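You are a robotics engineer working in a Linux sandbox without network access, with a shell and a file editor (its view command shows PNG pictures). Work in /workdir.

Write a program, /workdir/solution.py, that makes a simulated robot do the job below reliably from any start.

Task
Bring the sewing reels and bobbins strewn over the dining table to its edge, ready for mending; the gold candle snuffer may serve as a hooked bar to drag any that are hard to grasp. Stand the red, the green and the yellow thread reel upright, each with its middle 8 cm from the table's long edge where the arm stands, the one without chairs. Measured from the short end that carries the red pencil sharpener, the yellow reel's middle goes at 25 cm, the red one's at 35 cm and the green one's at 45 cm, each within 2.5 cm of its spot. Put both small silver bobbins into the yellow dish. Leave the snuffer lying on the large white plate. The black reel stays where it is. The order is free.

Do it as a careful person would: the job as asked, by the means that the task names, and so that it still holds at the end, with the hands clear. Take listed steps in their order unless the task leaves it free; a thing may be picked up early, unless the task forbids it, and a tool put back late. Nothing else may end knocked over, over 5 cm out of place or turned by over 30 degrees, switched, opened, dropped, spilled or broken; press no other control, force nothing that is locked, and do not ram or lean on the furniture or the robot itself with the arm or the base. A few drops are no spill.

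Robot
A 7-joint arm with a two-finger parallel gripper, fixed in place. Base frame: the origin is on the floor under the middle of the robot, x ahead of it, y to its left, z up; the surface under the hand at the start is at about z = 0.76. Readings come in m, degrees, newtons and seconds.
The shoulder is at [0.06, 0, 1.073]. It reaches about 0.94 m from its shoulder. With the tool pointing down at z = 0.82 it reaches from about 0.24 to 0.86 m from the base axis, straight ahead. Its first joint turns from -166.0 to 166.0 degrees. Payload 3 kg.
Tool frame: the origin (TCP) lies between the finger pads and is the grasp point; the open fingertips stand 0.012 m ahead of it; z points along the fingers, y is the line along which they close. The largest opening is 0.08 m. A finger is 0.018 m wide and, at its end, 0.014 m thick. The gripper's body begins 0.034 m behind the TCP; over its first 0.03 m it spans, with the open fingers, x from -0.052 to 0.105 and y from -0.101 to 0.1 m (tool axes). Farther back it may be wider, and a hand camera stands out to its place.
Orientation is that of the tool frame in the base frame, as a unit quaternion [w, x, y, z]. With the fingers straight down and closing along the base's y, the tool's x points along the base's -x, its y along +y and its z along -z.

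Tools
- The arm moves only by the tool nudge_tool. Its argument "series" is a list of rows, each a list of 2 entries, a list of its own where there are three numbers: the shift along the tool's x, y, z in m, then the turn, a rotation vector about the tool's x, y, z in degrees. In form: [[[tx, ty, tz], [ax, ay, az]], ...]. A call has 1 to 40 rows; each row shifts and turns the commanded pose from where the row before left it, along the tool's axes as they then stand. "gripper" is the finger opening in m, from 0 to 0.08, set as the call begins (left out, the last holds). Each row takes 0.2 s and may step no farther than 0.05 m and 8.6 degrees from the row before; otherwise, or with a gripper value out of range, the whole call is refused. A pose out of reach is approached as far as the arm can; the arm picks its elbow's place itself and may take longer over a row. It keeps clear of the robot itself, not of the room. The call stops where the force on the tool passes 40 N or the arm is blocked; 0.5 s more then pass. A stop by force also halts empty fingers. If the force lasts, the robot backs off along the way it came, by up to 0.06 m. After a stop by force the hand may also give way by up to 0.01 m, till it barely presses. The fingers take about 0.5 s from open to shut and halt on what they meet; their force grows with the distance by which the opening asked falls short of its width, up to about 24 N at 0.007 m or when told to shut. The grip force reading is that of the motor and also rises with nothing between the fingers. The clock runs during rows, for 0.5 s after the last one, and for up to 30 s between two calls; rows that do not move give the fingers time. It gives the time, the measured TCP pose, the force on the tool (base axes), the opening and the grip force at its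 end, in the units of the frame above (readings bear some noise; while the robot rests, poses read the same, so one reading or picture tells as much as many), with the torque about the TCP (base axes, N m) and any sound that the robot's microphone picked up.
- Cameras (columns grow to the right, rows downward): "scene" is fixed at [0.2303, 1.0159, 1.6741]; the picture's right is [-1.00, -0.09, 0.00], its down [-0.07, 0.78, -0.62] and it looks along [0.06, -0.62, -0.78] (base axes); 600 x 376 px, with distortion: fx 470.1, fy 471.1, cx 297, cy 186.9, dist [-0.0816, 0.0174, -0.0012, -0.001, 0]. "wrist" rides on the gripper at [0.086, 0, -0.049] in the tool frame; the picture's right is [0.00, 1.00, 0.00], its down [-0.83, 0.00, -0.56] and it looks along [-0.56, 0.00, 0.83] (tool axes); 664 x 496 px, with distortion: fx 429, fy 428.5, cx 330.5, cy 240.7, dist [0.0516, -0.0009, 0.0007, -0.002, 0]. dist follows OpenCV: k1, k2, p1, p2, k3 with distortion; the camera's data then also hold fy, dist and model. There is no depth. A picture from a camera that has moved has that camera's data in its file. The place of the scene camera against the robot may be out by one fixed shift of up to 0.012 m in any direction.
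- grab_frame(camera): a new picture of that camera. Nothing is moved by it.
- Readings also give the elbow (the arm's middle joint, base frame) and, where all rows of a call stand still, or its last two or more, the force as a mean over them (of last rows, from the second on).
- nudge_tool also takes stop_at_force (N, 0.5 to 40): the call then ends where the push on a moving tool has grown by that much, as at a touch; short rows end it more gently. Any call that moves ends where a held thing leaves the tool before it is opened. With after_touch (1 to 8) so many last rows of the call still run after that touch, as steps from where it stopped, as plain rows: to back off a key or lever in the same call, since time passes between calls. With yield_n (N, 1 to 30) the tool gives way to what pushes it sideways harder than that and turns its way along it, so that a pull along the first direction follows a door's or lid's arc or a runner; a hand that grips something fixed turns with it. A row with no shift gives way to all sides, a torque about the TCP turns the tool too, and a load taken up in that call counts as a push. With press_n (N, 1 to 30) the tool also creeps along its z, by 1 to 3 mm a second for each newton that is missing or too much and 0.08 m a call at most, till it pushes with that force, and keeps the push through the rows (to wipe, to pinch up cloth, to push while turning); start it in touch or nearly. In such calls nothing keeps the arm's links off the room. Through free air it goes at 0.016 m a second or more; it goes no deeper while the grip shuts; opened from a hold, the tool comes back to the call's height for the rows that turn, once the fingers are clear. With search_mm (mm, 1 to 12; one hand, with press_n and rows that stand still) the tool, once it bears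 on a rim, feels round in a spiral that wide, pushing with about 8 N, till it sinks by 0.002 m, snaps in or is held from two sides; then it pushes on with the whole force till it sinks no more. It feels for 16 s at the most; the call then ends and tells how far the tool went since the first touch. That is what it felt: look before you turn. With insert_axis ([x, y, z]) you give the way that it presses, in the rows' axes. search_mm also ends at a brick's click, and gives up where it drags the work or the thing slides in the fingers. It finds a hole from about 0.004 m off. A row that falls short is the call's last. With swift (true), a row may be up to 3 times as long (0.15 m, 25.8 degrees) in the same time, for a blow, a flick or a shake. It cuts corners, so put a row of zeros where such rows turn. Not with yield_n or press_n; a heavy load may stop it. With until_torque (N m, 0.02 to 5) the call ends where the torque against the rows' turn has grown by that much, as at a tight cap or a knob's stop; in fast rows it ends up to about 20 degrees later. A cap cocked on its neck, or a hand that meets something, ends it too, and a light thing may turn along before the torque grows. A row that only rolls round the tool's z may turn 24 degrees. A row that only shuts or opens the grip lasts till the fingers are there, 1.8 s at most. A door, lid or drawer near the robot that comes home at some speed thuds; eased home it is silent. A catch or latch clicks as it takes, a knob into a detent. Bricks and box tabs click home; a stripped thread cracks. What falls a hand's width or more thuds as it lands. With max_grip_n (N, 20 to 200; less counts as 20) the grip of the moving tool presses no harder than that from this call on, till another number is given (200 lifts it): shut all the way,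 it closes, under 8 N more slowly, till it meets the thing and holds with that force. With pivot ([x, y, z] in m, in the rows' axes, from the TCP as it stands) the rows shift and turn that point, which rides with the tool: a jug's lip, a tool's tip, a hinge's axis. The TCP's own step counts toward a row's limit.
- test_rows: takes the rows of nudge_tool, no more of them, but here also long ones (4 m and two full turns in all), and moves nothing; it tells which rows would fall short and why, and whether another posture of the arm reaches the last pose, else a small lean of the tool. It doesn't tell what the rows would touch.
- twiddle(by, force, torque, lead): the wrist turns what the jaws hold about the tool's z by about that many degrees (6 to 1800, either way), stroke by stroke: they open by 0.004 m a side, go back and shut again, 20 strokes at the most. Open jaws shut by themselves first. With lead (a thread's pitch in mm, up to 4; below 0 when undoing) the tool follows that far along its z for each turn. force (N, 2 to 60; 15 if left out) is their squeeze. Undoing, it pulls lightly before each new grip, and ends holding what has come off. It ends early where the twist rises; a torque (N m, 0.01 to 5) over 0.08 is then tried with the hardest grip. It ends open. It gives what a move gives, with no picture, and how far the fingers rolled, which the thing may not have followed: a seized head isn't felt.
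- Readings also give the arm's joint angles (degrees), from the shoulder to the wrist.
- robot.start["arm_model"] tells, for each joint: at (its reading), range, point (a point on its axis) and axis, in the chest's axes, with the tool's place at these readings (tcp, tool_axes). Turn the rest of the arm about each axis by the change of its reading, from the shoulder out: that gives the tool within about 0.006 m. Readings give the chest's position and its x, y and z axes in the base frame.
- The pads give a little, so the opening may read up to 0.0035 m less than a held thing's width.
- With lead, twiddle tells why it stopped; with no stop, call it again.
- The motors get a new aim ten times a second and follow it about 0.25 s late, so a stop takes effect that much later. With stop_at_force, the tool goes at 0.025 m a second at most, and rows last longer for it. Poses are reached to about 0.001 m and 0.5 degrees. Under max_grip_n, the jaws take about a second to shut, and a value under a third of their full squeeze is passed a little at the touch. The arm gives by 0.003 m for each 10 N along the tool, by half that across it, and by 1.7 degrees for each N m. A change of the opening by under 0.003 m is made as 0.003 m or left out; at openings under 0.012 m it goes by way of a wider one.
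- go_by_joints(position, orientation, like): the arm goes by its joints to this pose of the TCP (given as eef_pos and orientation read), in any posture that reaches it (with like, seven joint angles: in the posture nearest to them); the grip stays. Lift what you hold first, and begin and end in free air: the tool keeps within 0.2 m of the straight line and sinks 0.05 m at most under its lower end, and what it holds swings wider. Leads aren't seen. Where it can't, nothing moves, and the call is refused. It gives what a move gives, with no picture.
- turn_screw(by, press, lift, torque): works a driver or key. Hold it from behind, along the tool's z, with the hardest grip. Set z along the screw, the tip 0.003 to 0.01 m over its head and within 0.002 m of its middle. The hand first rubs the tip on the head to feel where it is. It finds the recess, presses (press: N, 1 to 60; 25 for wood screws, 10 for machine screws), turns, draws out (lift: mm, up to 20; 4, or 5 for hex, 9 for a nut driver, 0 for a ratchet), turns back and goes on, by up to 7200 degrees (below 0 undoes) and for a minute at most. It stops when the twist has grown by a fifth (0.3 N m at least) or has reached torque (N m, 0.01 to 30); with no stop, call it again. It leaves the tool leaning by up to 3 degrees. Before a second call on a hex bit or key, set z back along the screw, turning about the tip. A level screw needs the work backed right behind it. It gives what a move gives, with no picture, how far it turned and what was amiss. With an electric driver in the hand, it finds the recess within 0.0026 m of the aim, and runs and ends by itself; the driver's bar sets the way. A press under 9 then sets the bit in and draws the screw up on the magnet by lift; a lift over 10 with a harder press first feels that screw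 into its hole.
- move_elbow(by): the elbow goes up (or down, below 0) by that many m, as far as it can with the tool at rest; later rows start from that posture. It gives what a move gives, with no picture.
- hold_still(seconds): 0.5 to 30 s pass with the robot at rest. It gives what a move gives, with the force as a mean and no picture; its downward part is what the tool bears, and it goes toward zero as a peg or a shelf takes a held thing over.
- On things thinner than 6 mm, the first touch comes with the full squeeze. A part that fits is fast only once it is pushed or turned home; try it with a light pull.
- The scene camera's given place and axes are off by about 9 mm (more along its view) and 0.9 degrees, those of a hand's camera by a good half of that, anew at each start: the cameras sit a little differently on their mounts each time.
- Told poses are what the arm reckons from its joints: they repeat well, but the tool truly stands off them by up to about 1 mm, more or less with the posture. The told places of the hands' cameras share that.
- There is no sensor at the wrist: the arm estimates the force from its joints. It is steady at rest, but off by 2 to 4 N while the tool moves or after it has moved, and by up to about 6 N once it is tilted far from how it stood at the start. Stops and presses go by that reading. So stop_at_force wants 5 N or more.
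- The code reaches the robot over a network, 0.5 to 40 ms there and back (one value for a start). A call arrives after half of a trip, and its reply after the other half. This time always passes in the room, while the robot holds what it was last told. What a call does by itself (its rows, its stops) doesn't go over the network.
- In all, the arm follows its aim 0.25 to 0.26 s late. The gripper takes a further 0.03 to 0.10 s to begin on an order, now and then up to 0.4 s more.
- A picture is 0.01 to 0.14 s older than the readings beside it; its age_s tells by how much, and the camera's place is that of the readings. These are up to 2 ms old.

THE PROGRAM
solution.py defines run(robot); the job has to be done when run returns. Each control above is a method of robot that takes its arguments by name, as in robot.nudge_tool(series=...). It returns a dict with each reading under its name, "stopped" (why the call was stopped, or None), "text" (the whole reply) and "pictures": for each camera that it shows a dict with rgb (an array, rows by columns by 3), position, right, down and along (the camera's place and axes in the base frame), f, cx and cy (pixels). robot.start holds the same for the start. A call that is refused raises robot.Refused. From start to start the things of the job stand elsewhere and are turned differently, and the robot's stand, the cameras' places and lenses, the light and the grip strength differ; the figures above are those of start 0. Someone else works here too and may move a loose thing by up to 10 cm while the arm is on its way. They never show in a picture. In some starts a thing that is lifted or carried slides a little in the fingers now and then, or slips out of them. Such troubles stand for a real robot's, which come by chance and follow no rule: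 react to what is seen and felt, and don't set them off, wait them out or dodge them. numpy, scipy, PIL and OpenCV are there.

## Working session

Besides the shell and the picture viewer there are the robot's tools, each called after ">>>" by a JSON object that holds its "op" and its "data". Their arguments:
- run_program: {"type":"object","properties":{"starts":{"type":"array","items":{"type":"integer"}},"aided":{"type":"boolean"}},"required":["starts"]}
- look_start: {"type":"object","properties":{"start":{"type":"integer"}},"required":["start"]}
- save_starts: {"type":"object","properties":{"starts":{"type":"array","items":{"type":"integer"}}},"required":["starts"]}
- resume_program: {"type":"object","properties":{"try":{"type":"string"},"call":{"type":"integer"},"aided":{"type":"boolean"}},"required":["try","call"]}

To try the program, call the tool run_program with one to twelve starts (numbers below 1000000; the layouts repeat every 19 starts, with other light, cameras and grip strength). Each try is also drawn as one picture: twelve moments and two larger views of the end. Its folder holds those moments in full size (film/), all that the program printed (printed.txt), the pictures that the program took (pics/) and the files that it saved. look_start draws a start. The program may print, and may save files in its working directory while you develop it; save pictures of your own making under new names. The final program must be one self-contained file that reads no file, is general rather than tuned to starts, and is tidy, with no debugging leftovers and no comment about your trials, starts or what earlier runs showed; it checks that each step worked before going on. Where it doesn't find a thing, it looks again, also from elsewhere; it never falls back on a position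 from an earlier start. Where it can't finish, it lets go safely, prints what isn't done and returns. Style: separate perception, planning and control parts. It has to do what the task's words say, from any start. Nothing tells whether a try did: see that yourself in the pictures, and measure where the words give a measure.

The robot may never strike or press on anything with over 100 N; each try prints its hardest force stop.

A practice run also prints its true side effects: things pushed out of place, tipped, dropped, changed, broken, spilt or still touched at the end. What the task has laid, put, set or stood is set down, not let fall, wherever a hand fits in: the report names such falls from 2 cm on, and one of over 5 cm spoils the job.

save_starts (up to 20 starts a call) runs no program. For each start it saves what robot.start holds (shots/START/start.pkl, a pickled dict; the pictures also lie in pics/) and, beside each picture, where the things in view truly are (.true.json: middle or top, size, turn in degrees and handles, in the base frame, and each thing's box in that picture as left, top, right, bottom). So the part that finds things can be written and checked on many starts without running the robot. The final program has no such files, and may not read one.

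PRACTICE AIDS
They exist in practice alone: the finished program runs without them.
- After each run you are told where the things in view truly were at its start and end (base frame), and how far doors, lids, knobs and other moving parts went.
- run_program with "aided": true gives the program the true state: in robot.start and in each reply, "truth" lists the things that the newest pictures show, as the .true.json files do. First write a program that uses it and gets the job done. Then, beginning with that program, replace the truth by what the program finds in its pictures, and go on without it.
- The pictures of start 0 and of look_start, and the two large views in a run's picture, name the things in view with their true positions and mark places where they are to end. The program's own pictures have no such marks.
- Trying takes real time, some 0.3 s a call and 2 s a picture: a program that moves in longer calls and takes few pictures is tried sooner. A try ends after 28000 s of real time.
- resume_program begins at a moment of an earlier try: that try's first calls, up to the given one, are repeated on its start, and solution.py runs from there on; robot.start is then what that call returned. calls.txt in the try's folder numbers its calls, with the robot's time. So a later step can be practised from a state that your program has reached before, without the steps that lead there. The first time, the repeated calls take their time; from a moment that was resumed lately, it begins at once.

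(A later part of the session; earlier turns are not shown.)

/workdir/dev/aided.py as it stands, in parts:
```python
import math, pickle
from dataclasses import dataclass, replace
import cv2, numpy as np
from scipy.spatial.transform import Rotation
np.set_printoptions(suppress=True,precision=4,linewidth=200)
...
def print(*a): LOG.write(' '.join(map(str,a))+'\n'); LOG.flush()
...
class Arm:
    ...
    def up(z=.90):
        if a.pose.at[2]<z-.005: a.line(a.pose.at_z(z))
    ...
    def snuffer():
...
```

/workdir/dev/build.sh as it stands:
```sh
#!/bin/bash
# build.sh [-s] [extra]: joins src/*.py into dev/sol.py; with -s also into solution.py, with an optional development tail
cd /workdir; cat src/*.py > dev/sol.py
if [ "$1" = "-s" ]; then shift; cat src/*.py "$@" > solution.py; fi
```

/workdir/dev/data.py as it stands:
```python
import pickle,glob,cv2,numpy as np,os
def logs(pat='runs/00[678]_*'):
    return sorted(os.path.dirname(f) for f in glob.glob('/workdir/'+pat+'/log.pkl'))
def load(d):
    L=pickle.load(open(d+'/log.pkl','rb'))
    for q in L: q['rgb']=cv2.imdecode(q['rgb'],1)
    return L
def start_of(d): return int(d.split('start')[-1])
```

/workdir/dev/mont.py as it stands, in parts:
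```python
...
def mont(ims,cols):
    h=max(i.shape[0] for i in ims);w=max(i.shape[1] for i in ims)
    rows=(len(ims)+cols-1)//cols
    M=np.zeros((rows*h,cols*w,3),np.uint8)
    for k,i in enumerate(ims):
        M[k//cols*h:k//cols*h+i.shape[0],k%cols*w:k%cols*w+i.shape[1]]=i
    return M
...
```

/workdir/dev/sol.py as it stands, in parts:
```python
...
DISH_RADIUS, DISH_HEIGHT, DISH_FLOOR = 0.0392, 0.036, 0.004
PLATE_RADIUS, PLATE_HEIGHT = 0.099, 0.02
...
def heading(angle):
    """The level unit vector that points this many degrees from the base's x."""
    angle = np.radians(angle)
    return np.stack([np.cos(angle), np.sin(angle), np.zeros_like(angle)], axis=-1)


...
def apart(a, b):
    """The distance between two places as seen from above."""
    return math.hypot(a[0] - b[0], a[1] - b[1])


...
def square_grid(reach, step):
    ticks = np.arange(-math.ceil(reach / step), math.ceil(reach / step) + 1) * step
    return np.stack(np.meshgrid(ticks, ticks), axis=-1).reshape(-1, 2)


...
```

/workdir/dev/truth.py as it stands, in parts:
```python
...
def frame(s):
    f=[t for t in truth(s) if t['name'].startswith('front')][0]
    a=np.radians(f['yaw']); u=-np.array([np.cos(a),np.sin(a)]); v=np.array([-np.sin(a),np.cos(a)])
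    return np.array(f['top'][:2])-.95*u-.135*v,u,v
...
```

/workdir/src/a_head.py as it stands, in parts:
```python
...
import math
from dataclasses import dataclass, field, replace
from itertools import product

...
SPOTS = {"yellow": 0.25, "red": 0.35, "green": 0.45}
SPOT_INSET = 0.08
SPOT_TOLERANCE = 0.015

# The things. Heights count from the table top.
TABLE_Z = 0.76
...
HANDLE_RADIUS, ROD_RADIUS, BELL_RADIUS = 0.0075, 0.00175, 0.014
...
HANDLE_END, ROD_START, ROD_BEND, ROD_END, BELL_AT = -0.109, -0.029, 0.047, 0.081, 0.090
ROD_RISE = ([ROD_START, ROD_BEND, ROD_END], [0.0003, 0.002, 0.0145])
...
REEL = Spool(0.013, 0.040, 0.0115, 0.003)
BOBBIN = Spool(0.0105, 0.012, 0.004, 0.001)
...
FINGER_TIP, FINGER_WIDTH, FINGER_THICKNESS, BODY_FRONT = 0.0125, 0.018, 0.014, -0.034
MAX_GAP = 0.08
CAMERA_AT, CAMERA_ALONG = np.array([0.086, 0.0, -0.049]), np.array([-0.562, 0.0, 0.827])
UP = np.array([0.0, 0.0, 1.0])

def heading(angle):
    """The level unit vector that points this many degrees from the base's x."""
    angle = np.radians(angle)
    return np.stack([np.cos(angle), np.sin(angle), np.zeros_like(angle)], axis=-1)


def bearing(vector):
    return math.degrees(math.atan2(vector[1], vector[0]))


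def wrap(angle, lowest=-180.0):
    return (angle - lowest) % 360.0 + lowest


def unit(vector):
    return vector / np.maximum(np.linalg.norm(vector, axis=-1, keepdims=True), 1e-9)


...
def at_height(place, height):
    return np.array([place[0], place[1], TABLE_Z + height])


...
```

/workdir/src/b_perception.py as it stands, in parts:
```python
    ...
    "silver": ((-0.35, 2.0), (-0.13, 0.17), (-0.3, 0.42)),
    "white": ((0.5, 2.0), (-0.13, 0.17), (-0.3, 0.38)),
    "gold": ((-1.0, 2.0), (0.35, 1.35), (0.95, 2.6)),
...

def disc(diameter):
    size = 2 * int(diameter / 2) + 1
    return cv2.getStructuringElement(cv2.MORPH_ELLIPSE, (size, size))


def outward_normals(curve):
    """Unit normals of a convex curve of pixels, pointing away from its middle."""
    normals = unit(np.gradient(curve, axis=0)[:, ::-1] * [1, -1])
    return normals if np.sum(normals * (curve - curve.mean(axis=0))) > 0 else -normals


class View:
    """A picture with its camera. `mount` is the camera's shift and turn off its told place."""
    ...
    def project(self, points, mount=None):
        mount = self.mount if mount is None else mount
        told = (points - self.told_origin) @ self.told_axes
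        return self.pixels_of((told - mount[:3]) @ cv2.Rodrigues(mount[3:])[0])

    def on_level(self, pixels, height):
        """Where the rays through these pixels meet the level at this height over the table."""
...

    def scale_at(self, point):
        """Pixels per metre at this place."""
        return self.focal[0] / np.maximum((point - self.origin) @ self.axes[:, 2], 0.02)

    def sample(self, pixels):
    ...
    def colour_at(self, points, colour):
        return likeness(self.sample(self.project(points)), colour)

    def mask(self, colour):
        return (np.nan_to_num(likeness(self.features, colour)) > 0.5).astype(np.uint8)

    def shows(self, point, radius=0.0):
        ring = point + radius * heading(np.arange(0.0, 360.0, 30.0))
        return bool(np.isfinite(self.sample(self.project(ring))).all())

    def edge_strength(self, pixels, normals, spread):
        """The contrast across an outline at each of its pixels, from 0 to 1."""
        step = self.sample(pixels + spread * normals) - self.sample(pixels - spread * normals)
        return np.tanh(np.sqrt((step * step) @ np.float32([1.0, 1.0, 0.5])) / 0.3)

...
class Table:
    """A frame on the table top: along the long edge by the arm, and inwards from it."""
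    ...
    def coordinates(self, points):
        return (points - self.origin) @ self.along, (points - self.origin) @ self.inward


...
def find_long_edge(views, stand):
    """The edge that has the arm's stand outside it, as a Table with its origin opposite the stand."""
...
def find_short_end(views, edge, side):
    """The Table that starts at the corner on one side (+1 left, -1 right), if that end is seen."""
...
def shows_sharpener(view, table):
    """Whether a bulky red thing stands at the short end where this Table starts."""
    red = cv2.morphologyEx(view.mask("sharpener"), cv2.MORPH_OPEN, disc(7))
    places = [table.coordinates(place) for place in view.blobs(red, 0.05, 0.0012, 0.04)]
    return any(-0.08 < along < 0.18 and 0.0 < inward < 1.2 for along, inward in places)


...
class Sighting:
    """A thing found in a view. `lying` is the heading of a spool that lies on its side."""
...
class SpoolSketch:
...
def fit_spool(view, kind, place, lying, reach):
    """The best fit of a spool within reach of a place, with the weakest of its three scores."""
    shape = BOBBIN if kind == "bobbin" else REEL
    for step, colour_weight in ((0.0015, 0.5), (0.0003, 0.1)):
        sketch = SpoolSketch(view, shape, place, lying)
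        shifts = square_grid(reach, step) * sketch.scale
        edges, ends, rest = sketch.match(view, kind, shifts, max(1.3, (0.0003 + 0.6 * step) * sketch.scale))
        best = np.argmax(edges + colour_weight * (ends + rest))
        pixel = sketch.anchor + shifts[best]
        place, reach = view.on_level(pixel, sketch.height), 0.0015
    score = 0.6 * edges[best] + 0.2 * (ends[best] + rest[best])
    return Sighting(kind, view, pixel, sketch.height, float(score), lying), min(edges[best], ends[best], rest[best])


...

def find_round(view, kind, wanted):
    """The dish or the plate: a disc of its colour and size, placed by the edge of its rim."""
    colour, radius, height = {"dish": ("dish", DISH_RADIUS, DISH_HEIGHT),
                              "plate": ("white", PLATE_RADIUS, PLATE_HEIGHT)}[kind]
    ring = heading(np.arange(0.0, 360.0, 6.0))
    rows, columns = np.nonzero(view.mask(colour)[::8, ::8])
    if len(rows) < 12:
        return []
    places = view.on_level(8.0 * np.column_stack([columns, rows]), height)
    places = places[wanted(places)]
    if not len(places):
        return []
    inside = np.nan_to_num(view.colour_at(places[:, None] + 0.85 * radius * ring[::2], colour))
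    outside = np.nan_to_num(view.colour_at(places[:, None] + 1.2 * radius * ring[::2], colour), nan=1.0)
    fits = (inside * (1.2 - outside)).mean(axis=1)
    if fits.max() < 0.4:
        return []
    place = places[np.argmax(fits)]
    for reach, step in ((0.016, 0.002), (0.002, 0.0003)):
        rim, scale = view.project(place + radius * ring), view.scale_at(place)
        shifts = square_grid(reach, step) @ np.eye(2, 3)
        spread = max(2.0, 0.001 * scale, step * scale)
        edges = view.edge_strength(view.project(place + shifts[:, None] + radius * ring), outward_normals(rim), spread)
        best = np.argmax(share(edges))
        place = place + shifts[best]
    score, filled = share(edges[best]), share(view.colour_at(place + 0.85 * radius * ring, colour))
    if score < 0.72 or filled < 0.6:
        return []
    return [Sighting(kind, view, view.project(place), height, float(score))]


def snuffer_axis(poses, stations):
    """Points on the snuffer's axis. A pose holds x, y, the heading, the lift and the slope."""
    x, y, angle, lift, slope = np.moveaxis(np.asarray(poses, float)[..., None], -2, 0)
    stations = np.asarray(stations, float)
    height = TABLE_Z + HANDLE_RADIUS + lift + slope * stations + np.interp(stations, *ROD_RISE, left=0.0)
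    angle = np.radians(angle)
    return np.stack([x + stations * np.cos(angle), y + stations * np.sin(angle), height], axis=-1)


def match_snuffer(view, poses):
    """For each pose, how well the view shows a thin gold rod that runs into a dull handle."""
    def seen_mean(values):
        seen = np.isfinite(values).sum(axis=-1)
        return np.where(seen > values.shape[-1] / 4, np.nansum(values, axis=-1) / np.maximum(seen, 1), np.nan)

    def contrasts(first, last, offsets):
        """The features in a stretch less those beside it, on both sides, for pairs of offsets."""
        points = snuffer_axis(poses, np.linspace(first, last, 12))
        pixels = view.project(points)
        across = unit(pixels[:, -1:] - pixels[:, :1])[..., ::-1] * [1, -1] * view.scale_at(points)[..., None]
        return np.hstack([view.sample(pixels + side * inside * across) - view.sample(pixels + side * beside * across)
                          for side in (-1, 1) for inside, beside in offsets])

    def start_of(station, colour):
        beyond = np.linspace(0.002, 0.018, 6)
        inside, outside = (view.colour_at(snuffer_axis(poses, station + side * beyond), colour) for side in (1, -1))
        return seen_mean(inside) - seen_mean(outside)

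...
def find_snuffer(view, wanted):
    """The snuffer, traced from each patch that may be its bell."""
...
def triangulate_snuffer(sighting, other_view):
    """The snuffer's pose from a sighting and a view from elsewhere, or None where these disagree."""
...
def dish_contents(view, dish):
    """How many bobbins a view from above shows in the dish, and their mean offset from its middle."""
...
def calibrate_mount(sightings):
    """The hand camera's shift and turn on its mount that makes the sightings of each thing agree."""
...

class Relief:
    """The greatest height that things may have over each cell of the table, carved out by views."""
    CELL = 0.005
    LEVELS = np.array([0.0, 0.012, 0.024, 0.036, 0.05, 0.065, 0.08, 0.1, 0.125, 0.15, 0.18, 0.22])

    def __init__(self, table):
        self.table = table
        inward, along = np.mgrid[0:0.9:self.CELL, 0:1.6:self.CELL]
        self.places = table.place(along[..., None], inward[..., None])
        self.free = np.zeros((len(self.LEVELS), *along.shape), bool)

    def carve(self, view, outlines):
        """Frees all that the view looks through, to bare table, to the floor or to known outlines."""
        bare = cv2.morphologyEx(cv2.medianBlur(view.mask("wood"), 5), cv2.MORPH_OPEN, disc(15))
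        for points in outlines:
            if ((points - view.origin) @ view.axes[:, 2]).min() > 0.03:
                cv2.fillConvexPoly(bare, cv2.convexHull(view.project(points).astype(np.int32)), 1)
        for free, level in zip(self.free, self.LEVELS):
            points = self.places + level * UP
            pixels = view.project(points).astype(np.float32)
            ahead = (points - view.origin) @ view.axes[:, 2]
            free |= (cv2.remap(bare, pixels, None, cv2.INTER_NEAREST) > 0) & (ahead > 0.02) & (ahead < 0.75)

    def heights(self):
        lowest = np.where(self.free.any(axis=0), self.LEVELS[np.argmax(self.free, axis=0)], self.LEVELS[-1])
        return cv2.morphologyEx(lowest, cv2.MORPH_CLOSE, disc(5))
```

View /workdir/dev/m.png

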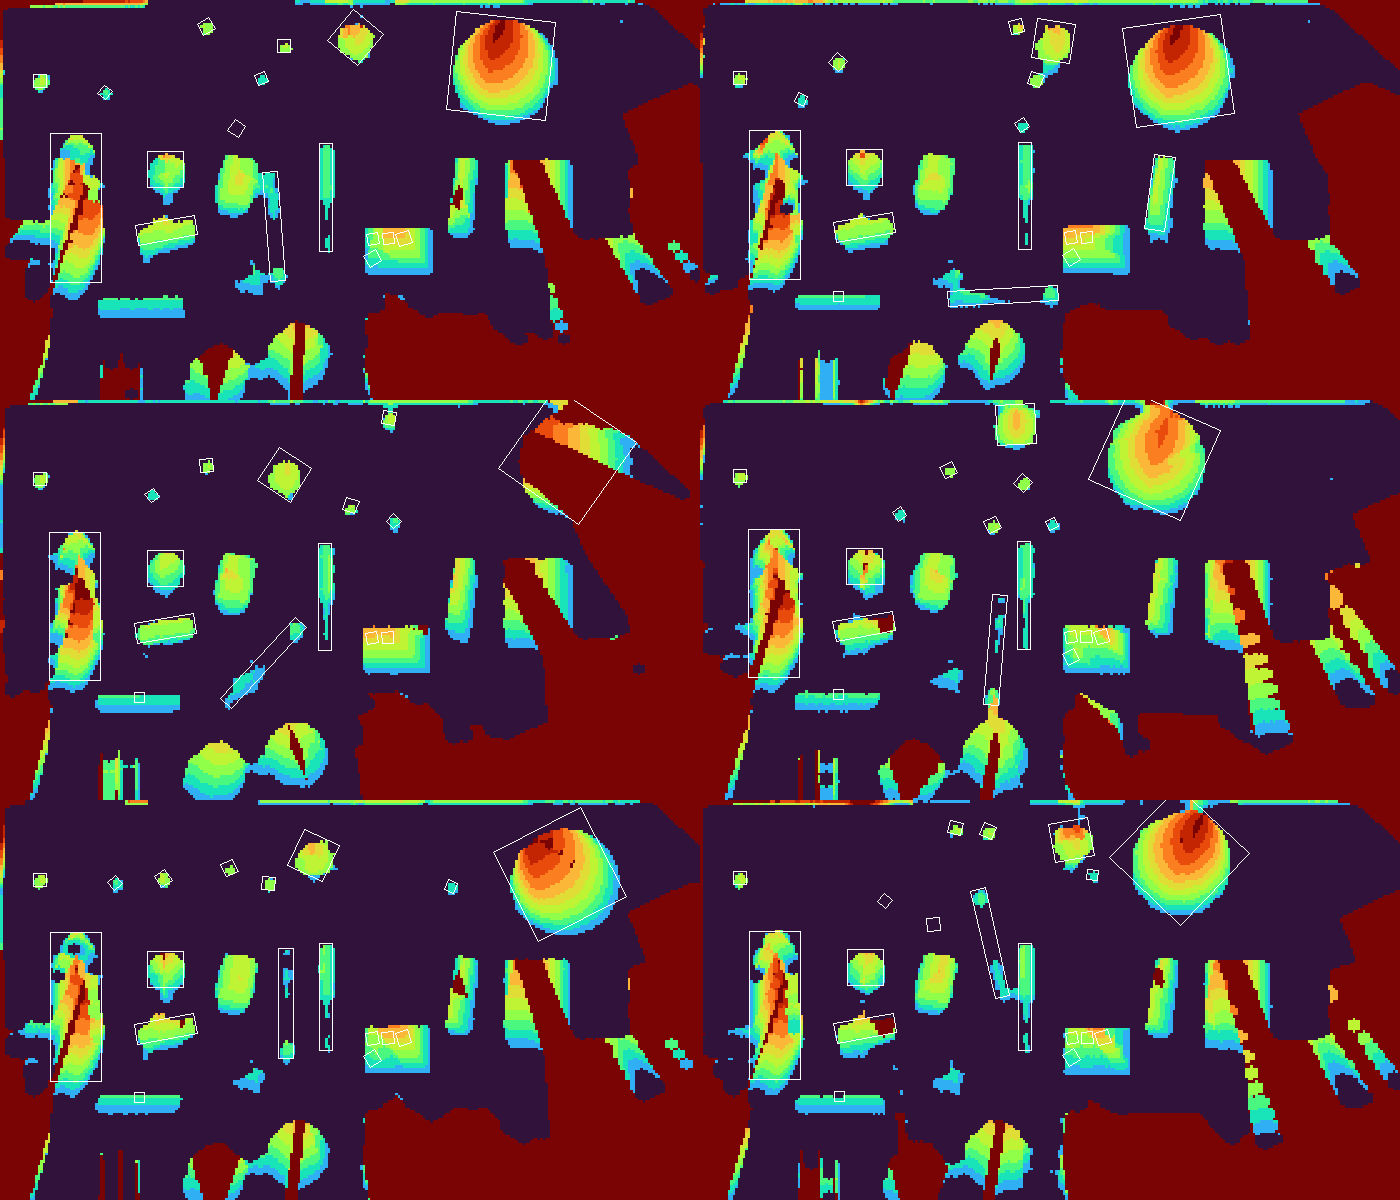

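```bash
cd /workdir && python3 - <<'E'
s=open('src/b_perception.py').read()
a=s.index("def find_round("); b=s.index("def snuffer_axis(")
s=s[:a]+'''def find_round(view, kind, wanted):
    """The dish or the plate: a disc of its colour and size, placed by the edge of its rim."""
    colour, radius, height, least_seen = {"dish": ("dish", DISH_RADIUS, DISH_HEIGHT, 0.7),
                                          "plate": ("white", PLATE_RADIUS, PLATE_HEIGHT, 0.3)}[kind]
    ring = heading(np.arange(0.0, 360.0, 5.0))
    rows, columns = np.nonzero(view.mask(colour)[::8, ::8])
    places = view.on_level(8.0 * np.column_stack([columns, rows]), height) if len(rows) else np.zeros((0, 3))
    places = places[wanted(places)]
    if len(places) < 12:
        return []
    inside, outside = (view.colour_at(places[:, None] + part * radius * ring[::2], colour) for part in (0.88, 1.12))
    fits = np.nan_to_num(seen_mean(inside * (1.2 - outside), 0.8 * least_seen))
    if fits.max() < 0.4:
        return []
    place = places[np.argmax(fits)]
    for reach, step in ((0.016, 0.002), (0.002, 0.0003)):
        rim, scale = view.project(place + radius * ring), view.scale_at(place)
        shifts = square_grid(reach, step) @ np.eye(2, 3)
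        spread = max(2.0, 0.001 * scale, step * scale)
        edges = view.edge_strength(view.project(place + shifts[:, None] + radius * ring), outward_normals(rim), spread)
        scores = np.nan_to_num(seen_mean(edges, least_seen))
        place = place + shifts[np.argmax(scores)]
    filled = seen_mean(view.colour_at(place + 0.85 * radius * ring, colour), least_seen)
    if scores.max() > 0.75 and filled > 0.6:
        return [Sighting(kind, view, view.project(place), height, float(scores.max()))]
    return []


'''+s[b:]
s=s.replace('''def disc(diameter):''','''def seen_mean(values, least_seen=0.25):
    """The mean of the seen samples; NaN where too small a part of them is seen."""
    seen = np.isfinite(values).sum(axis=-1)
    return np.where(seen > least_seen * values.shape[-1], np.nansum(values, axis=-1) / np.maximum(seen, 1), np.nan)


def disc(diameter):''')
a=s.index("    def seen_mean(values):"); b=s.index("    def contrasts(")
s=s[:a]+s[b:]
open('src/b_perception.py','w').write(s)
E
dev/build.sh; grep -l REFUSED runs/*/dbg.txt; cat > dev/t_round.py <<'E'
import sys,time; sys.path.insert(0,'/workdir/dev')
from data import *; from truth import frame; from sol import *
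import collections
np.set_printoptions(suppress=True,precision=2,linewidth=200)
from multiprocessing import Pool
cv2.setNumThreads(1)
MO=pickle.load(open('/tmp/mount.pkl','rb'))
def one(d):
    L=load(d); c0,u,v=frame(start_of(d)); T=Table(np.array([*c0,.76]),np.array([*u,0]),np.array([*v,0])); out=[]; W={}
    for q in L[::-1]:
        for t in q['truth']: W[t['name']]=t
    for i,q in enumerate(L):
        if q['tag'].split()[0] in('down','at','held'): continue
        V=View(q,MO[d][0],q['gap'])
        def wanted(p):
            a,b=T.coordinates(p); return (a>0)&(b>0)&(b<.7)&(np.linalg.norm(p-V.origin,axis=-1)<.65)
        for k,n in(('dish','sweet dish'),('plate','side plate')):
            S=find_round(V,k,wanted)
            if S:
                e=1000*apart(S[0].place,W[n]['centre']); out.append(('hit' if e<20 else 'false',k,q['tag'] if q['tag'] in('over '+k,'survey') else '',d[-7:],i,round(S[0].score,2),e))
                if k=='dish' and q['tag'] in('placed bobbin','over dish','final'):
                    c,o=dish_contents(V,S[0].place); n=sum(t['name']=='bobbin' and .768<t['centre'][2]<.79 for t in q['truth']); out.append(('count',q['tag'],(n,c),0,0,0,0))
            elif q['tag']=='over '+k: out.append(('miss',k,q['tag'],d[-7:],i,0,0))
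    return out
R=sum(Pool(2).map(one,logs()),[]); G=collections.defaultdict(list)
for r in R: G[r[:3]].append(r)
for k,v in sorted(G.items()):
    print(k,len(v),[r[3:6] for r in v[:8]] if k[0] in('miss','false') else '' if k[0]=='count' else (np.percentile([r[5] for r in v],[0,50]),np.percentile([r[6] for r in v],[50,95,100])))
E
python3 dev/t_round.py; python3 - <<'E'
import pickle,numpy as np
P=[pickle.load(open(f'/workdir/shots/{s}/start.pkl','rb')) for s in range(19)]
print(P[0]['arm_model']['range'], list(P[0].keys()))
print(np.ptp([p['arm_model']['point'][1] for p in P],axis=0),np.ptp([p['chest position'] for p in P],axis=0))
E
```

```text
runs/007_start9/dbg.txt
('count', 'final', (2, 2)) 14 
('count', 'over dish', (0, 0)) 18 
('count', 'over dish', (1, 1)) 13 
('count', 'placed bobbin', (1, 1)) 16 
('count', 'placed bobbin', (2, 2)) 17 
('hit', 'dish', '') 65 (array([0.82, 1.  ]), array([1.07, 2.72, 5.3 ]))
('hit', 'dish', 'over dish') 31 (array([0.91, 1.  ]), array([1.53, 3.16, 3.54]))
('hit', 'dish', 'survey') 65 (array([0.83, 0.99]), array([ 1.65,  6.18, 14.21]))
('hit', 'plate', '') 25 (array([0.94, 0.98]), array([1.25, 2.25, 3.9 ]))
('hit', 'plate', 'over plate') 8 (array([0.95, 0.97]), array([1.82, 2.69, 2.74]))
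('hit', 'plate', 'survey') 47 (array([0.78, 1.  ]), array([1.19, 2.68, 4.59]))
('miss', 'dish', 'over dish') 5 [('start10', 20, 0), ('start11', 23, 0), ('start12', 20, 0), ('_start4', 20, 0), ('_start8', 20, 0)]
('miss', 'plate', 'over plate') 10 [('_start5', 49, 0), ('start13', 52, 0), ('_start9', 49, 0), ('start11', 52, 0), ('start14', 49, 0), ('start17', 57, 0), ('_start2', 49, 0), ('_start3', 49, 0)]
[[-164.0, 164.0], [-99.0, 99.0], [-164.0, 164.0], [6.0, 174.0], [-164.0, 164.0], [-33.0, 179.0], [-209.0, 119.0]] ['stopped', 'text', 'time_s', 'eef_pos', 'orientation', 'contact_force', 'ft_torque', 'finger_gap', 'finger_force', 'joint angles', 'elbow', 'chest position', 'chest axes', 'pictures', 'arm_model']
[0. 0. 0.] [0.0003 0.0002 0.0003]
```

```bash
cd /workdir && grep -B2 -A2 REFUSED runs/007_start9/dbg.txt | cut -c1-300; python3 - <<'E'
import sys; sys.path.insert(0,'dev')
from data import *; from mont import mont
ims=[load(f'runs/008_start{s}')[i]['rgb'][:,:,::-1] for s,i in [(10,20),(12,20),(4,20),(14,49),(2,49),(3,49)]]
cv2.imwrite('dev/m.png',cv2.resize(mont(ims,3),None,fx=.6,fy=.6,interpolation=cv2.INTER_AREA))
E
```

```text
view [-0.2616  0.3066  1.0733] -28 0.413
  REFUSED it found no way there; nothing moved
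   ! 8.1 err [108.7  59.3   1. ]  [1.8, -0.1, 0.2] 0.0799 [160.5, -26.2, -37.4, 139.1, -16.2, 65.0, 37.5] []
view [-0.0747  0.3088  1.0733] -51 0.325
  REFUSED it found no way there; nothing moved
view [0.0775 0.553  1.0733] -5 0.51
   go 2.3 [ 0.9  0.4 -0. ] [ 4  0 -4  0  0  0  0] None
--
   go 2.9 [-0.7  0.4 -0.2] [-1  0  1  0  0 -1  0] None
view [-0.31    0.355   1.0403] -113 0.46
  REFUSED it found no way there; nothing moved
   ! 33.4 err [111.8  82.5  -0.7]  [1.5, 0.6, -1.2] 0.0799 [163.8, -6.3, -42.4, 128.8, -5.3, 56.1, 42.8] []
[array([68.48, 89.24, 64.28]), array([145.44, 116.36,  58.84]), array([95.  , 38.38, 37.36])]
```

View /workdir/dev/m.png

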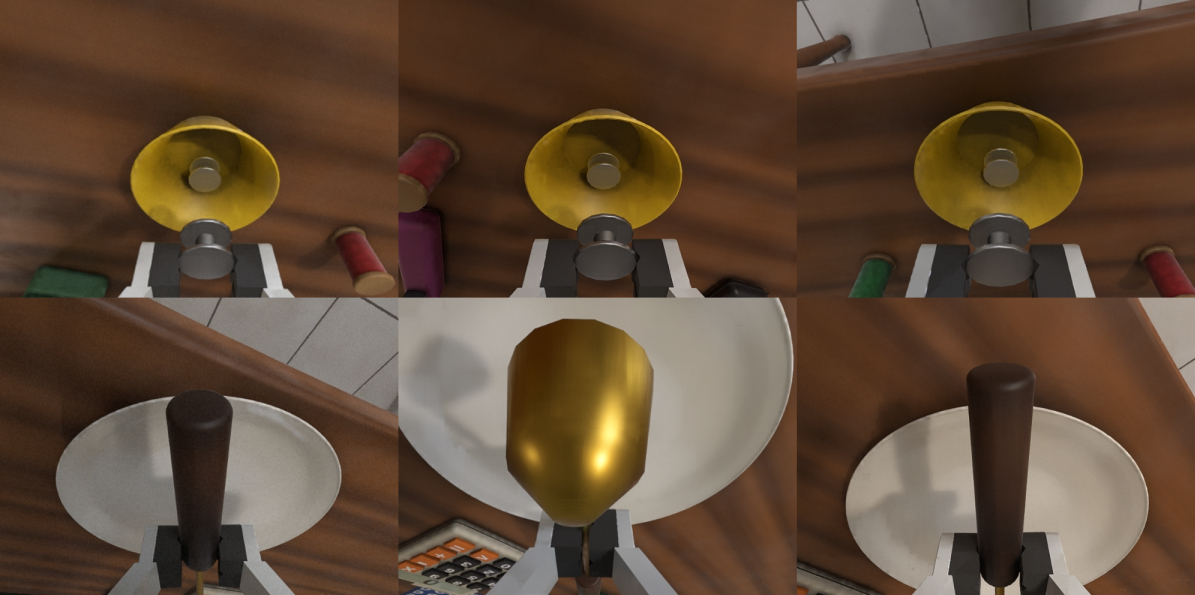

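```bash
cd /workdir && python3 - <<'E'
s=open('src/b_perception.py').read()
s=s.replace('DISH_HEIGHT, 0.7),','DISH_HEIGHT, 0.5),').replace('"white": ((0.5, 2.0)','"white": ((0.3, 2.0)')
s=s.replace('''    rows, columns = np.nonzero(view.mask(colour)[::8, ::8])
    places = view.on_level(8.0 * np.column_stack([columns, rows]), height) if len(rows) else np.zeros((0, 3))
''','''    rows, columns = np.nonzero(cv2.dilate(cv2.medianBlur(view.mask(colour), 9)[::8, ::8], disc(21)))
    places = view.on_level(8.0 * np.column_stack([columns, rows]), height) if len(rows) else np.zeros((0, 3))
''')
a=s.index("class Relief:")
s=s[:a]+'''@dataclass(eq=False)
class Thing:
    """What is known of a thing of the job. `trust` grows with sightings and sinks with misses."""
    kind: str
    place: np.ndarray
    lying: float
    seen_in: View = None
    trust: float = 0.0

    def cylinders(self):
        """Upright cylinders that together hold the thing, as (middle, radius, height)."""
        if self.kind == "dish":
            return [(self.place, DISH_RADIUS, DISH_HEIGHT)]
        if self.kind == "plate":
            return [(self.place, PLATE_RADIUS, PLATE_HEIGHT)]
        if self.kind == "snuffer":
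            parts = [(station, HANDLE_RADIUS + 0.002, 2 * HANDLE_RADIUS) for station in np.arange(-0.105, 0.08, 0.008)]
            parts.append((BELL_AT, BELL_RADIUS + 0.004, 2 * BELL_RADIUS))
        else:
            shape = shape_of(self.kind)
            if self.lying is None:
                return [(self.place, shape.radius, shape.length)]
            parts = [(part * shape.length, shape.radius, 2 * shape.radius) for part in (-0.3, 0.0, 0.3)]
        return [(self.place + station * heading(self.lying), radius, height) for station, radius, height in parts]


class Relief:
    """The greatest height that clutter may have over each cell of the table, carved out by views."""
    CELL = 0.004
    LEVELS = np.array([0.0, 0.01, 0.02, 0.03, 0.04, 0.05, 0.065, 0.08, 0.1, 0.125, 0.16, 0.2])

    def __init__(self, table):
        inward, along = np.mgrid[0:0.88:self.CELL, 0:1.5:self.CELL]
        self.places = table.place(along[..., None], inward[..., None])
        self.heights = np.where(np.minimum(inward, along) < 0.015, 0.0, self.LEVELS[-1])

    def carve(self, view, things):
        """Lowers the relief to where the view looks through to bare table or to a known thing."""
        bare = cv2.morphologyEx(cv2.medianBlur(view.mask("wood"), 5), cv2.MORPH_OPEN, disc(15))
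        ring = heading(np.arange(0.0, 360.0, 15.0))
        for middle, radius, height in (part for thing in things for part in thing.cylinders()):
            points = np.vstack([middle + (radius + 0.007) * ring + level * UP for level in (0.0, height)])
            if view.depth_of(points).min() > 0.03:
                cv2.fillConvexPoly(bare, cv2.convexHull(view.project(points).astype(np.int32)), 1)
        for level in self.LEVELS[:-1]:
            points = self.places + level * UP
            free = cv2.remap(bare, view.project(points).astype(np.float32), None, cv2.INTER_NEAREST) > 0
            self.heights[free & (self.heights > level) & (np.abs(view.depth_of(points) - 0.39) < 0.36)] = level


class Ground:
    """The heights of all that stands on the table, for planning."""

    def __init__(self, table, relief, things):
        self.table = table
        # Carving overrates the height of broad things, so a likelier figure is used.
        self.heights = 0.7 * cv2.morphologyEx(relief.heights, cv2.MORPH_CLOSE, disc(5))
        for middle, radius, height in (part for thing in things for part in thing.cylinders()):
            cells = np.linalg.norm(relief.places - middle, axis=-1) < radius + Relief.CELL / 2
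            self.heights[cells] = np.maximum(self.heights[cells], height)

    def depth_of(self, points):
        """How far points lie under the tops of things or of the table; below 0 where they are clear."""
        columns, rows = (np.rint(part / Relief.CELL).astype(int) for part in self.table.coordinates(points))
        inside = (rows >= 0) & (rows < self.heights.shape[0]) & (columns >= 0) & (columns < self.heights.shape[1])
        return TABLE_Z + self.heights[rows * inside, columns * inside] - points[..., 2]


def find_things(view, table, kinds):
    """The sightings of things of these kinds on the table, near enough to be told apart."""
    def wanted(places):
        along, inward = table.coordinates(places)
        return (along > 0) & (inward > 0) & (inward < 0.9) & (np.linalg.norm(places - view.origin, axis=-1) < 0.65)

    found = []
    for kind in kinds:
        if kind == "snuffer":
            found += find_snuffer(view, wanted)
        else:
            found += (find_round if kind in ("dish", "plate") else find_spools)(view, kind, wanted)
    return found


class Scene:
    """The table and the things on it, kept up to date view by view."""

    def __init__(self, table):
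        self.table, self.relief, self.things = table, Relief(table), []

    def absorb(self, view, kinds=KINDS):
        """Takes in what a view shows of things of these kinds, and returns the sightings."""
        sightings = sorted(find_things(view, self.table, kinds), key=lambda sighting: -sighting.score)
        for sighting in sightings:
            place, near = at_height(sighting.place, 0.0), 0.04 if sighting.kind == "snuffer" else 0.015
            known = [thing for thing in self.of_kind(sighting.kind) if apart(thing.place, place) < near]
            thing = known[0] if known else self.add(sighting.kind, place, sighting.lying, 0.0)
            if thing.seen_in is not view:
                thing.place, thing.lying, thing.seen_in = place, sighting.lying, view
                thing.trust = min(thing.trust + sighting.score, 2.5)
        for thing in self.things:
            if thing.kind in kinds and thing.seen_in is not view and self.should_show(view, thing):
                thing.trust -= 0.3 / np.linalg.norm(view.origin - thing.place)
        self.things = [thing for thing in self.things if thing.trust > 0]
        return sightings

    def should_show(self, view, thing):
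        sight = view.origin - thing.place
        if np.linalg.norm(sight) > 0.55 or (thing.kind in SPOTS and unit(sight)[2] > 0.95):
            return False
        return all(view.shows(at_height(middle, height / 2), radius + 0.012)
                   for middle, radius, height in thing.cylinders())

    def carve(self, view):
        if view.origin[2] > TABLE_Z + 0.2:
            self.relief.carve(view, self.things)

    def add(self, kind, place, lying=None, trust=1.0):
        self.things.append(Thing(kind, at_height(place, 0.0), lying, trust=trust))
        return self.things[-1]

    def forget(self, thing):
        self.things = [other for other in self.things if other is not thing]

    def of_kind(self, kind):
        """The things that may be of this kind, the likeliest first."""
        return sorted((thing for thing in self.things if thing.kind == kind), key=lambda thing: -thing.trust)

    def ground(self, *left_out):
        return Ground(self.table, self.relief, [thing for thing in self.things if thing not in left_out])

'''
s=s.replace('''    def scale_at(self, point):
        """Pixels per metre at this place."""
        return self.focal[0] / np.maximum((point - self.origin) @ self.axes[:, 2], 0.02)
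''','''    def depth_of(self, points):
        return (points - self.origin) @ self.axes[:, 2]

    def scale_at(self, points):
        """Pixels per metre at these places."""
        return self.focal[0] / np.maximum(self.depth_of(points), 0.02)
''')
s=s.replace('shape = BOBBIN if kind == "bobbin" else REEL\n','shape = shape_of(kind)\n')
open('src/b_perception.py','w').write(s)
s=open('src/a_head.py').read()
s=s.replace('SPOT_TOLERANCE = 0.015\n','SPOT_TOLERANCE = 0.015\nKINDS = (*SPOTS, "bobbin", "dish", "plate", "snuffer")\n')
s=s.replace('''def heading(angle):''','''class Trouble(Exception):
    """A step has not gone as planned."""


def shape_of(kind):
    return BOBBIN if kind == "bobbin" else REEL


def heading(angle):''')
s=s.replace("from dataclasses import dataclass, field, replace\n","from dataclasses import dataclass, replace\nfrom functools import cached_property\n")
open('src/a_head.py','w').write(s)
E
cat > src/c_planning.py <<'E'

# ======================================================================================
# Planning
# ======================================================================================

# The arm: its two long links, the bends of their joints' zeros, and the wrist's offset from the TCP.
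SHOULDER = np.array([0.06, 0.0, 1.073])
UPPER_ARM, FOREARM, SHOULDER_ZERO, ELBOW_ZERO = 0.3266, 0.3928, 14.6, 26.8
WRIST_BACK, WRIST_ASIDE = 0.2094, 0.088
FULL_STRETCH, EASY_STRETCH = 0.716, 0.69
# The post of the stand rises to the left behind the arm.
MAX_AZIMUTH = 103.0
FINGERS_DOWN = np.diag([-1.0, 1.0, -1.0])

TRAVEL_HEIGHT, HOVER_DISTANCE, NEAR_DISTANCE = 0.19, 0.12, 0.042
CARRY_CLEARANCE = 0.028
# A lying reel is taken at the first pitch and set down at the second; it settles upright from there.
TIPPED_PITCH, RIGHTED_PITCH = -20.0, 56.0

# Points on the front and the back of the gripper's body, in tool axes.
BODY = np.array([(x, y, BODY_FRONT) for x in np.linspace(-0.052, 0.105, 12) for y in np.linspace(-0.101, 0.101, 15)
                 if x < 0.036 or abs(y) < 0.03]
                + [(-0.052, y, z) for z in np.linspace(-0.05, -0.23, 10) for y in np.linspace(-0.101, 0.101, 15)
                   if z > -0.12 or abs(y) < 0.05])


@dataclass(frozen=True)
class Pose:
    """A pose of the TCP. Unturned, the fingers point down and the camera is on the side of -x.

    A pitch above 0 raises the camera's side.
    """
    at: np.ndarray
    yaw: float
    pitch: float = 0.0
    roll: float = 0.0

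    @staticmethod
    def of(at, axes):
        turn, roll, pitch = Rotation.from_matrix(FINGERS_DOWN @ axes).as_euler("ZXY", degrees=True)
        return Pose(np.array(at, float), -turn, pitch, roll)

    @cached_property
    def axes(self):
        return FINGERS_DOWN @ Rotation.from_euler("ZXY", [-self.yaw, self.roll, self.pitch], degrees=True).as_matrix()

    def points(self, local):
        return self.at + local @ self.axes.T

    def moved(self, shift):
        return replace(self, at=self.at + shift)

    def backed(self, distance):
        return self.moved(-distance * self.axes[:, 2])

    def at_least(self, height):
        return self.moved(max(TABLE_Z + height - self.at[2], 0.0) * UP)

    @property
    def twist(self):
        """How far the hand is turned against the arm."""
        return wrap(self.yaw - azimuth(self.at), -135.0)

    @cached_property
    def wrist(self):
        """The wrist's place from the shoulder."""
        fingers = self.axes[:, 2]
        flange = self.at - WRIST_BACK * fingers - SHOULDER
        return flange - WRIST_ASIDE * unit(flange - (flange @ fingers) * fingers)

    @property
    def stretch(self):
        return float(np.linalg.norm(self.wrist))

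    def reachable(self, stretch=FULL_STRETCH):
        return (self.stretch < stretch and -105 < self.twist < 195 and apart(self.at, SHOULDER) > 0.23
                and max(azimuth(self.at), bearing(self.wrist)) < MAX_AZIMUTH + 5)

    def posture(self):
        """Joint angles near those that reach this pose with the elbow up."""
        span = min(self.stretch, UPPER_ARM + FOREARM - 1e-4)
        bend = math.acos((span ** 2 - UPPER_ARM ** 2 - FOREARM ** 2) / (2 * UPPER_ARM * FOREARM))
        rise = math.acos((span ** 2 + UPPER_ARM ** 2 - FOREARM ** 2) / (2 * UPPER_ARM * span))
        shoulder = math.degrees(math.acos(self.wrist[2] / self.stretch) - rise) - SHOULDER_ZERO
        elbow, swing, fingers = math.degrees(bend) + ELBOW_ZERO, bearing(self.wrist), self.axes[:, 2]
        lean = math.degrees(math.atan2(fingers @ heading(swing), -fingers[2]))
        return [swing, shoulder, 0.0, elbow, 0.0, 180.0 - lean - shoulder - elbow, -self.twist]


@dataclass(frozen=True)
class Grasp:
    """A pose for the hand, the opening on the way there, and the thing's width between the fingers."""
    pose: Pose
    gap: float
    width: float
    underside: np.ndarray
    station: float = 0.0


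def azimuth(place):
    return bearing(place - SHOULDER)


def cheapest(options, wanted):
    """The choice with the least cost among (cost, choice) pairs."""
    best = min(options, key=lambda option: option[0], default=None)
    if best is None:
        raise Trouble(f"there is no {wanted} within reach")
    return best[1]


def within_reach(pose):
    """The pose, drawn into the range where the arm moves freely, with its twist kept."""
    swing, radius = min(azimuth(pose.at), MAX_AZIMUTH), max(apart(pose.at, SHOULDER), 0.25)
    while True:
        at = np.array([*(SHOULDER + radius * heading(swing))[:2], pose.at[2]])
        drawn = replace(pose, at=at, yaw=swing + np.clip(pose.twist, -100.0, 190.0))
        if drawn.stretch < EASY_STRETCH + 0.015 or radius < 0.3:
            return drawn
        radius -= 0.005


def view_pose(place, twist, distance, pitch=0.0):
    """A pose from which the hand camera looks at a place on the table."""
    pose = Pose(at_height(place, 0.015), azimuth(place) + twist, pitch)
    return within_reach(pose.moved(-pose.axes @ (CAMERA_AT + distance * CAMERA_ALONG)).at_least(TRAVEL_HEIGHT))


def survey_poses(edge):
    """Views of the table in front of the arm from many sides, from the left to the right and back."""
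    stations = [(0.0, 0.16, 20), (0.25, 0.15, -50), (0.52, 0.15, -20), (0.3, 0.45, 0), (-0.1, 0.45, 0),
                (-0.25, 0.16, 50), (-0.45, 0.42, 0), (-0.6, 0.15, 10),
                (-0.35, 0.12, 130), (0.0, 0.12, 160), (0.3, 0.14, 110), (0.1, 0.2, -90)]
    return [view_pose(edge.place(along, inward), twist, 0.4) for along, inward, twist in stations]


def search_poses(table, last_place):
    """Views round the place where a thing was last, then of all of the table that is in reach."""
    poses = [view_pose(last_place, twist, distance) for twist, distance in ((0, 0.33), (70, 0.4), (-70, 0.4))]
    grid = [table.place(along, inward) for along in np.arange(0.1, 1.5, 0.25) for inward in (0.12, 0.42)]
    grid = sorted((place for place in grid if apart(place, SHOULDER) < 1.0), key=lambda place: apart(place, last_place))
    return poses + [view_pose(place, twist, 0.36) for twist in (-30, 60) for place in grid]


def finger_points(gap, margin=0.0):
    """Points on the outer ends of both fingers, with a margin round them, in tool axes."""
    half, outer = FINGER_WIDTH / 2 + margin, FINGER_THICKNESS + margin
    return np.array([(x, side * (gap / 2 + y), z) for side in (-1, 1) for x in (-half, 0.0, half)
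                     for y, z in ((0.0, FINGER_TIP), (outer / 2, FINGER_TIP), (outer, FINGER_TIP), (outer + 0.015, -0.02))])


def crowding(pose, gap, ground):
    """A cost for how far the hand would touch, or come near, what stands round it."""
    def overlap(local):
        return np.maximum(ground.depth_of(pose.points(local)), 0.0)

    body = overlap(BODY + [0.0, 0.0, 0.004])
    return (2000 * overlap(finger_points(gap, 0.002)).max() + 2000 * overlap(finger_points(gap, 0.012)).mean()
            + 300 * body.max() + 3000 * body.mean())


def strain(pose):
    """A cost for poses that twist the wrist far or stretch the arm out."""
    return 0.01 * abs(pose.twist) + 800 * max(pose.stretch - EASY_STRETCH, 0.0)


def disc_points(radius):
    return np.vstack([np.zeros(3), radius * heading(np.arange(0.0, 360.0, 30.0))])


def spool_grasp(thing, yaw, gap, offset):
    """The grasp of a reel or bobbin, `offset` towards the camera's side from its middle."""
    shape = shape_of(thing.kind)
    if shape is BOBBIN:
        pose = Pose(at_height(thing.place, FINGER_TIP + 0.004), yaw)
    elif thing.lying is None:
        pose = Pose(at_height(thing.place, 0.028), yaw)
    else:
        pose = Pose(at_height(thing.place, 0.0165), yaw, TIPPED_PITCH)
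    pose = pose.moved(-offset * heading(yaw))
    underside = np.vstack([middle + disc_points(radius + 0.008) for middle, radius, _ in thing.cylinders()])
    return Grasp(pose, gap, 2 * shape.radius, (underside - pose.at) @ pose.axes)


def plan_spool_grasp(thing, ground, offset, blocked):
    """The freest grasp of a reel or bobbin; `blocked` holds yaws at which the hand met something."""
    if thing.lying is None:
        yaws = azimuth(thing.place) + np.arange(-100, 191, 10)
    else:
        yaws = thing.lying + np.array([0, 180] if thing.kind in SPOTS else [0, 90, 180, 270])
    grasps = [spool_grasp(thing, yaw, 2 * shape_of(thing.kind).radius + room, offset)
              for yaw in yaws for room in (0.026, 0.012)]
    return cheapest(((crowding(grasp.pose, grasp.gap, ground) + strain(grasp.pose) - 200 * grasp.gap
                      + 20 * sum(abs(wrap(grasp.pose.yaw - yaw)) < 35 for yaw in blocked), grasp)
                     for grasp in grasps if grasp.pose.reachable()), f"grasp of the {NAMES[thing.kind]}")


def plan_reel_stand(grasp, spot, ground):
    """The pose that sets a reel, held upright, down on its spot or as near to it as there is room."""
    options = []
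    for shift in square_grid(0.008, 0.008) @ np.eye(2, 3):
        place = spot + shift
        if ground.depth_of(place + disc_points(REEL.radius + 0.002) + 0.008 * UP).max() < 0:
            for twist in range(-100, 191, 10):
                pose = Pose(at_height(place, grasp.pose.at[2] - TABLE_Z), azimuth(place) + twist)
                if pose.reachable():
                    options.append((crowding(pose, grasp.width + 0.016, ground) + strain(pose)
                                    + 1500 * np.linalg.norm(shift), pose))
    return cheapest(options, "free spot for the reel")


def free_places(table, near, spots):
    """Places along the table's edge, off the reels' spots, each with a cost for the way there."""
    places = [table.place(along, inward) for along in np.arange(0.12, 1.2, 0.03) for inward in np.arange(0.06, 0.28, 0.03)]
    return [(10 * apart(place, near) + 3 * sum(apart(place, spot) < 0.045 for spot in spots), place) for place in places]


def plan_parking(grasp, table, ground, spots):
    """The pose that sets a held reel or bobbin down out of the way."""
    options = []
    for cost, place in free_places(table, grasp.pose.at, spots):
        pose = replace(grasp.pose, at=at_height(place, grasp.pose.at[2] - TABLE_Z), yaw=azimuth(place))
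        clear = ground.depth_of(place + 0.005 * UP + np.vstack([disc_points(0.015), disc_points(0.03)])).max() < 0
        if clear and pose.reachable(EASY_STRETCH) and min(apart(place, spot) for spot in spots) > 0.045:
            options.append((cost + crowding(pose, grasp.gap, ground), pose))
    return cheapest(options, "free place")


def plan_righting(grasp, offset, table, ground, spots):
    """The pose that sets a reel, taken lying, down on one end, and the place where it will stand."""
    tilt = math.radians(90 - (RIGHTED_PITCH - TIPPED_PITCH))
    height = (REEL.length / 2 + offset) * math.cos(tilt) + (REEL.radius + 0.0035) * math.sin(tilt)
    options = []
    for cost, place in free_places(table, grasp.pose.at, spots):
        if ground.depth_of(place + 0.005 * UP + np.vstack([disc_points(0.015), disc_points(0.03)])).max() < 0:
            for twist in (-30, 0, 30):
                pose = Pose(at_height(place, height), azimuth(place) + twist, RIGHTED_PITCH)
                if pose.reachable(EASY_STRETCH - 0.03):
                    options.append((cost + crowding(pose, grasp.gap, ground) + strain(pose), pose))
    return cheapest(options, "room to right the reel")


def plan_dish_drop(dish, side, contents, ground):
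    """The pose that sets a bobbin down in the dish, to one side and away from what is in it.

    The fingers stay high enough in the bowl to open without wedging in it.
    """
    options = []
    for twist in range(-100, 191, 10):
        yaw = azimuth(dish.place) + twist
        pose = Pose(at_height(dish.place + side * 0.0075 * heading(yaw), 0.024 + FINGER_TIP), yaw)
        if pose.reachable():
            options.append((1500 * side * heading(yaw) @ contents + crowding(pose, 0.025, ground) + strain(pose), pose))
    return cheapest(options, "way into the dish")


def snuffer_frame(snuffer):
    """The origin and axes of a snuffer pose, with x along the handle towards the bell."""
    turn = Rotation.from_euler("ZY", [math.radians(snuffer[2]), -math.atan(snuffer[4])])
    return at_height(snuffer, HANDLE_RADIUS + snuffer[3]), turn.as_matrix()


def plan_snuffer_grasp(snuffer, ground, blocked):
    """The best grasp across the snuffer's handle or rod; the hand leans where it has to reach far."""
    outline = np.linspace(HANDLE_END - 0.008, BELL_AT + 0.022, 24)
    outline = snuffer_axis(snuffer, outline) - np.interp(outline, *ROD_RISE, left=0.0)[:, None] * UP - HANDLE_RADIUS * UP
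    underside = np.vstack([outline + side * 0.015 * heading(snuffer[2] + 90) for side in (-1, 0, 1)])
    options = []
    for flip, pitch, roll in product((0, 180), range(-15, 41, 5), range(-27, 28, 3)):
        turned = Pose(np.zeros(3), snuffer[2] + flip, pitch, roll)
        fingers = turned.axes[:, 2]
        for station in (-0.04, -0.055, -0.07, -0.085, -0.097, -0.01, 0.01, 0.035, 0.063):
            width = 2 * (HANDLE_RADIUS if station < ROD_START else ROD_RADIUS)
            gap, point = width + 0.016, snuffer_axis(snuffer, [station])[0]
            support = TABLE_Z + max(snuffer[3] + snuffer[4] * station, 0.0)
            tips = np.array([(x, y, FINGER_TIP) for x in (-0.009, 0.009) for y in (-gap / 2 - 0.014, gap / 2 + 0.014)])
            short = (support + 0.0015 - turned.points(tips)[:, 2].min() - point[2]) / -fingers[2]
            pose = turned.moved(point - short * fingers)
            overlap = FINGER_TIP - short + 0.009 * abs(math.tan(math.radians(pitch)))
            if overlap > 0.004 and pose.reachable() and pose.points(BODY)[:, 2].min() > TABLE_Z + 0.006:
                cost = (10 * (station < -0.075) + 100 * abs(station + 0.03) + 4 * (width < 0.01)
                        + 0.3 * abs(pitch) + 0.6 * abs(roll) + strain(pose)
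                        + 20 * sum(np.linalg.norm(pose.backed(0.05).at - other.backed(0.05).at) < 0.02 for other in blocked))
                options.append((cost, Grasp(pose, gap, width, (underside - pose.at) @ pose.axes, station)))
    options = sorted(options, key=lambda option: option[0])[:400]
    return cheapest(((cost + crowding(grasp.pose, grasp.gap, ground), grasp) for cost, grasp in options),
                    "grasp of the snuffer")


def plan_snuffer_rest(grasp, snuffer, plate, ground):
    """The pose that lays the held snuffer down with its bell in the plate and its handle on the rim."""
    origin, axes = snuffer_frame(snuffer)
    options = []
    for angle in range(0, 360, 10):
        new_origin, new_axes = snuffer_frame([*(plate.place - 0.025 * heading(angle))[:2], angle, 0.0154, -0.061])
        turn = new_axes @ axes.T
        pose = Pose.of(new_origin + turn @ (grasp.pose.at - origin), turn @ grasp.pose.axes)
        if pose.reachable():
            in_the_way = max(ground.depth_of(pose.points(grasp.underside)).max(), 0.0)
            options.append((0.03 * abs(pose.twist - grasp.pose.twist) + 0.3 * max(bearing(pose.wrist) - 95, 0.0)
                            + strain(pose) + 1000 * in_the_way + crowding(pose, grasp.gap, ground), pose))
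    return cheapest(options, "way onto the plate")


def sweep(places, start, goal, step=0.025):
    """Poses along a line of places, turning evenly from the start's orientation to the goal's."""
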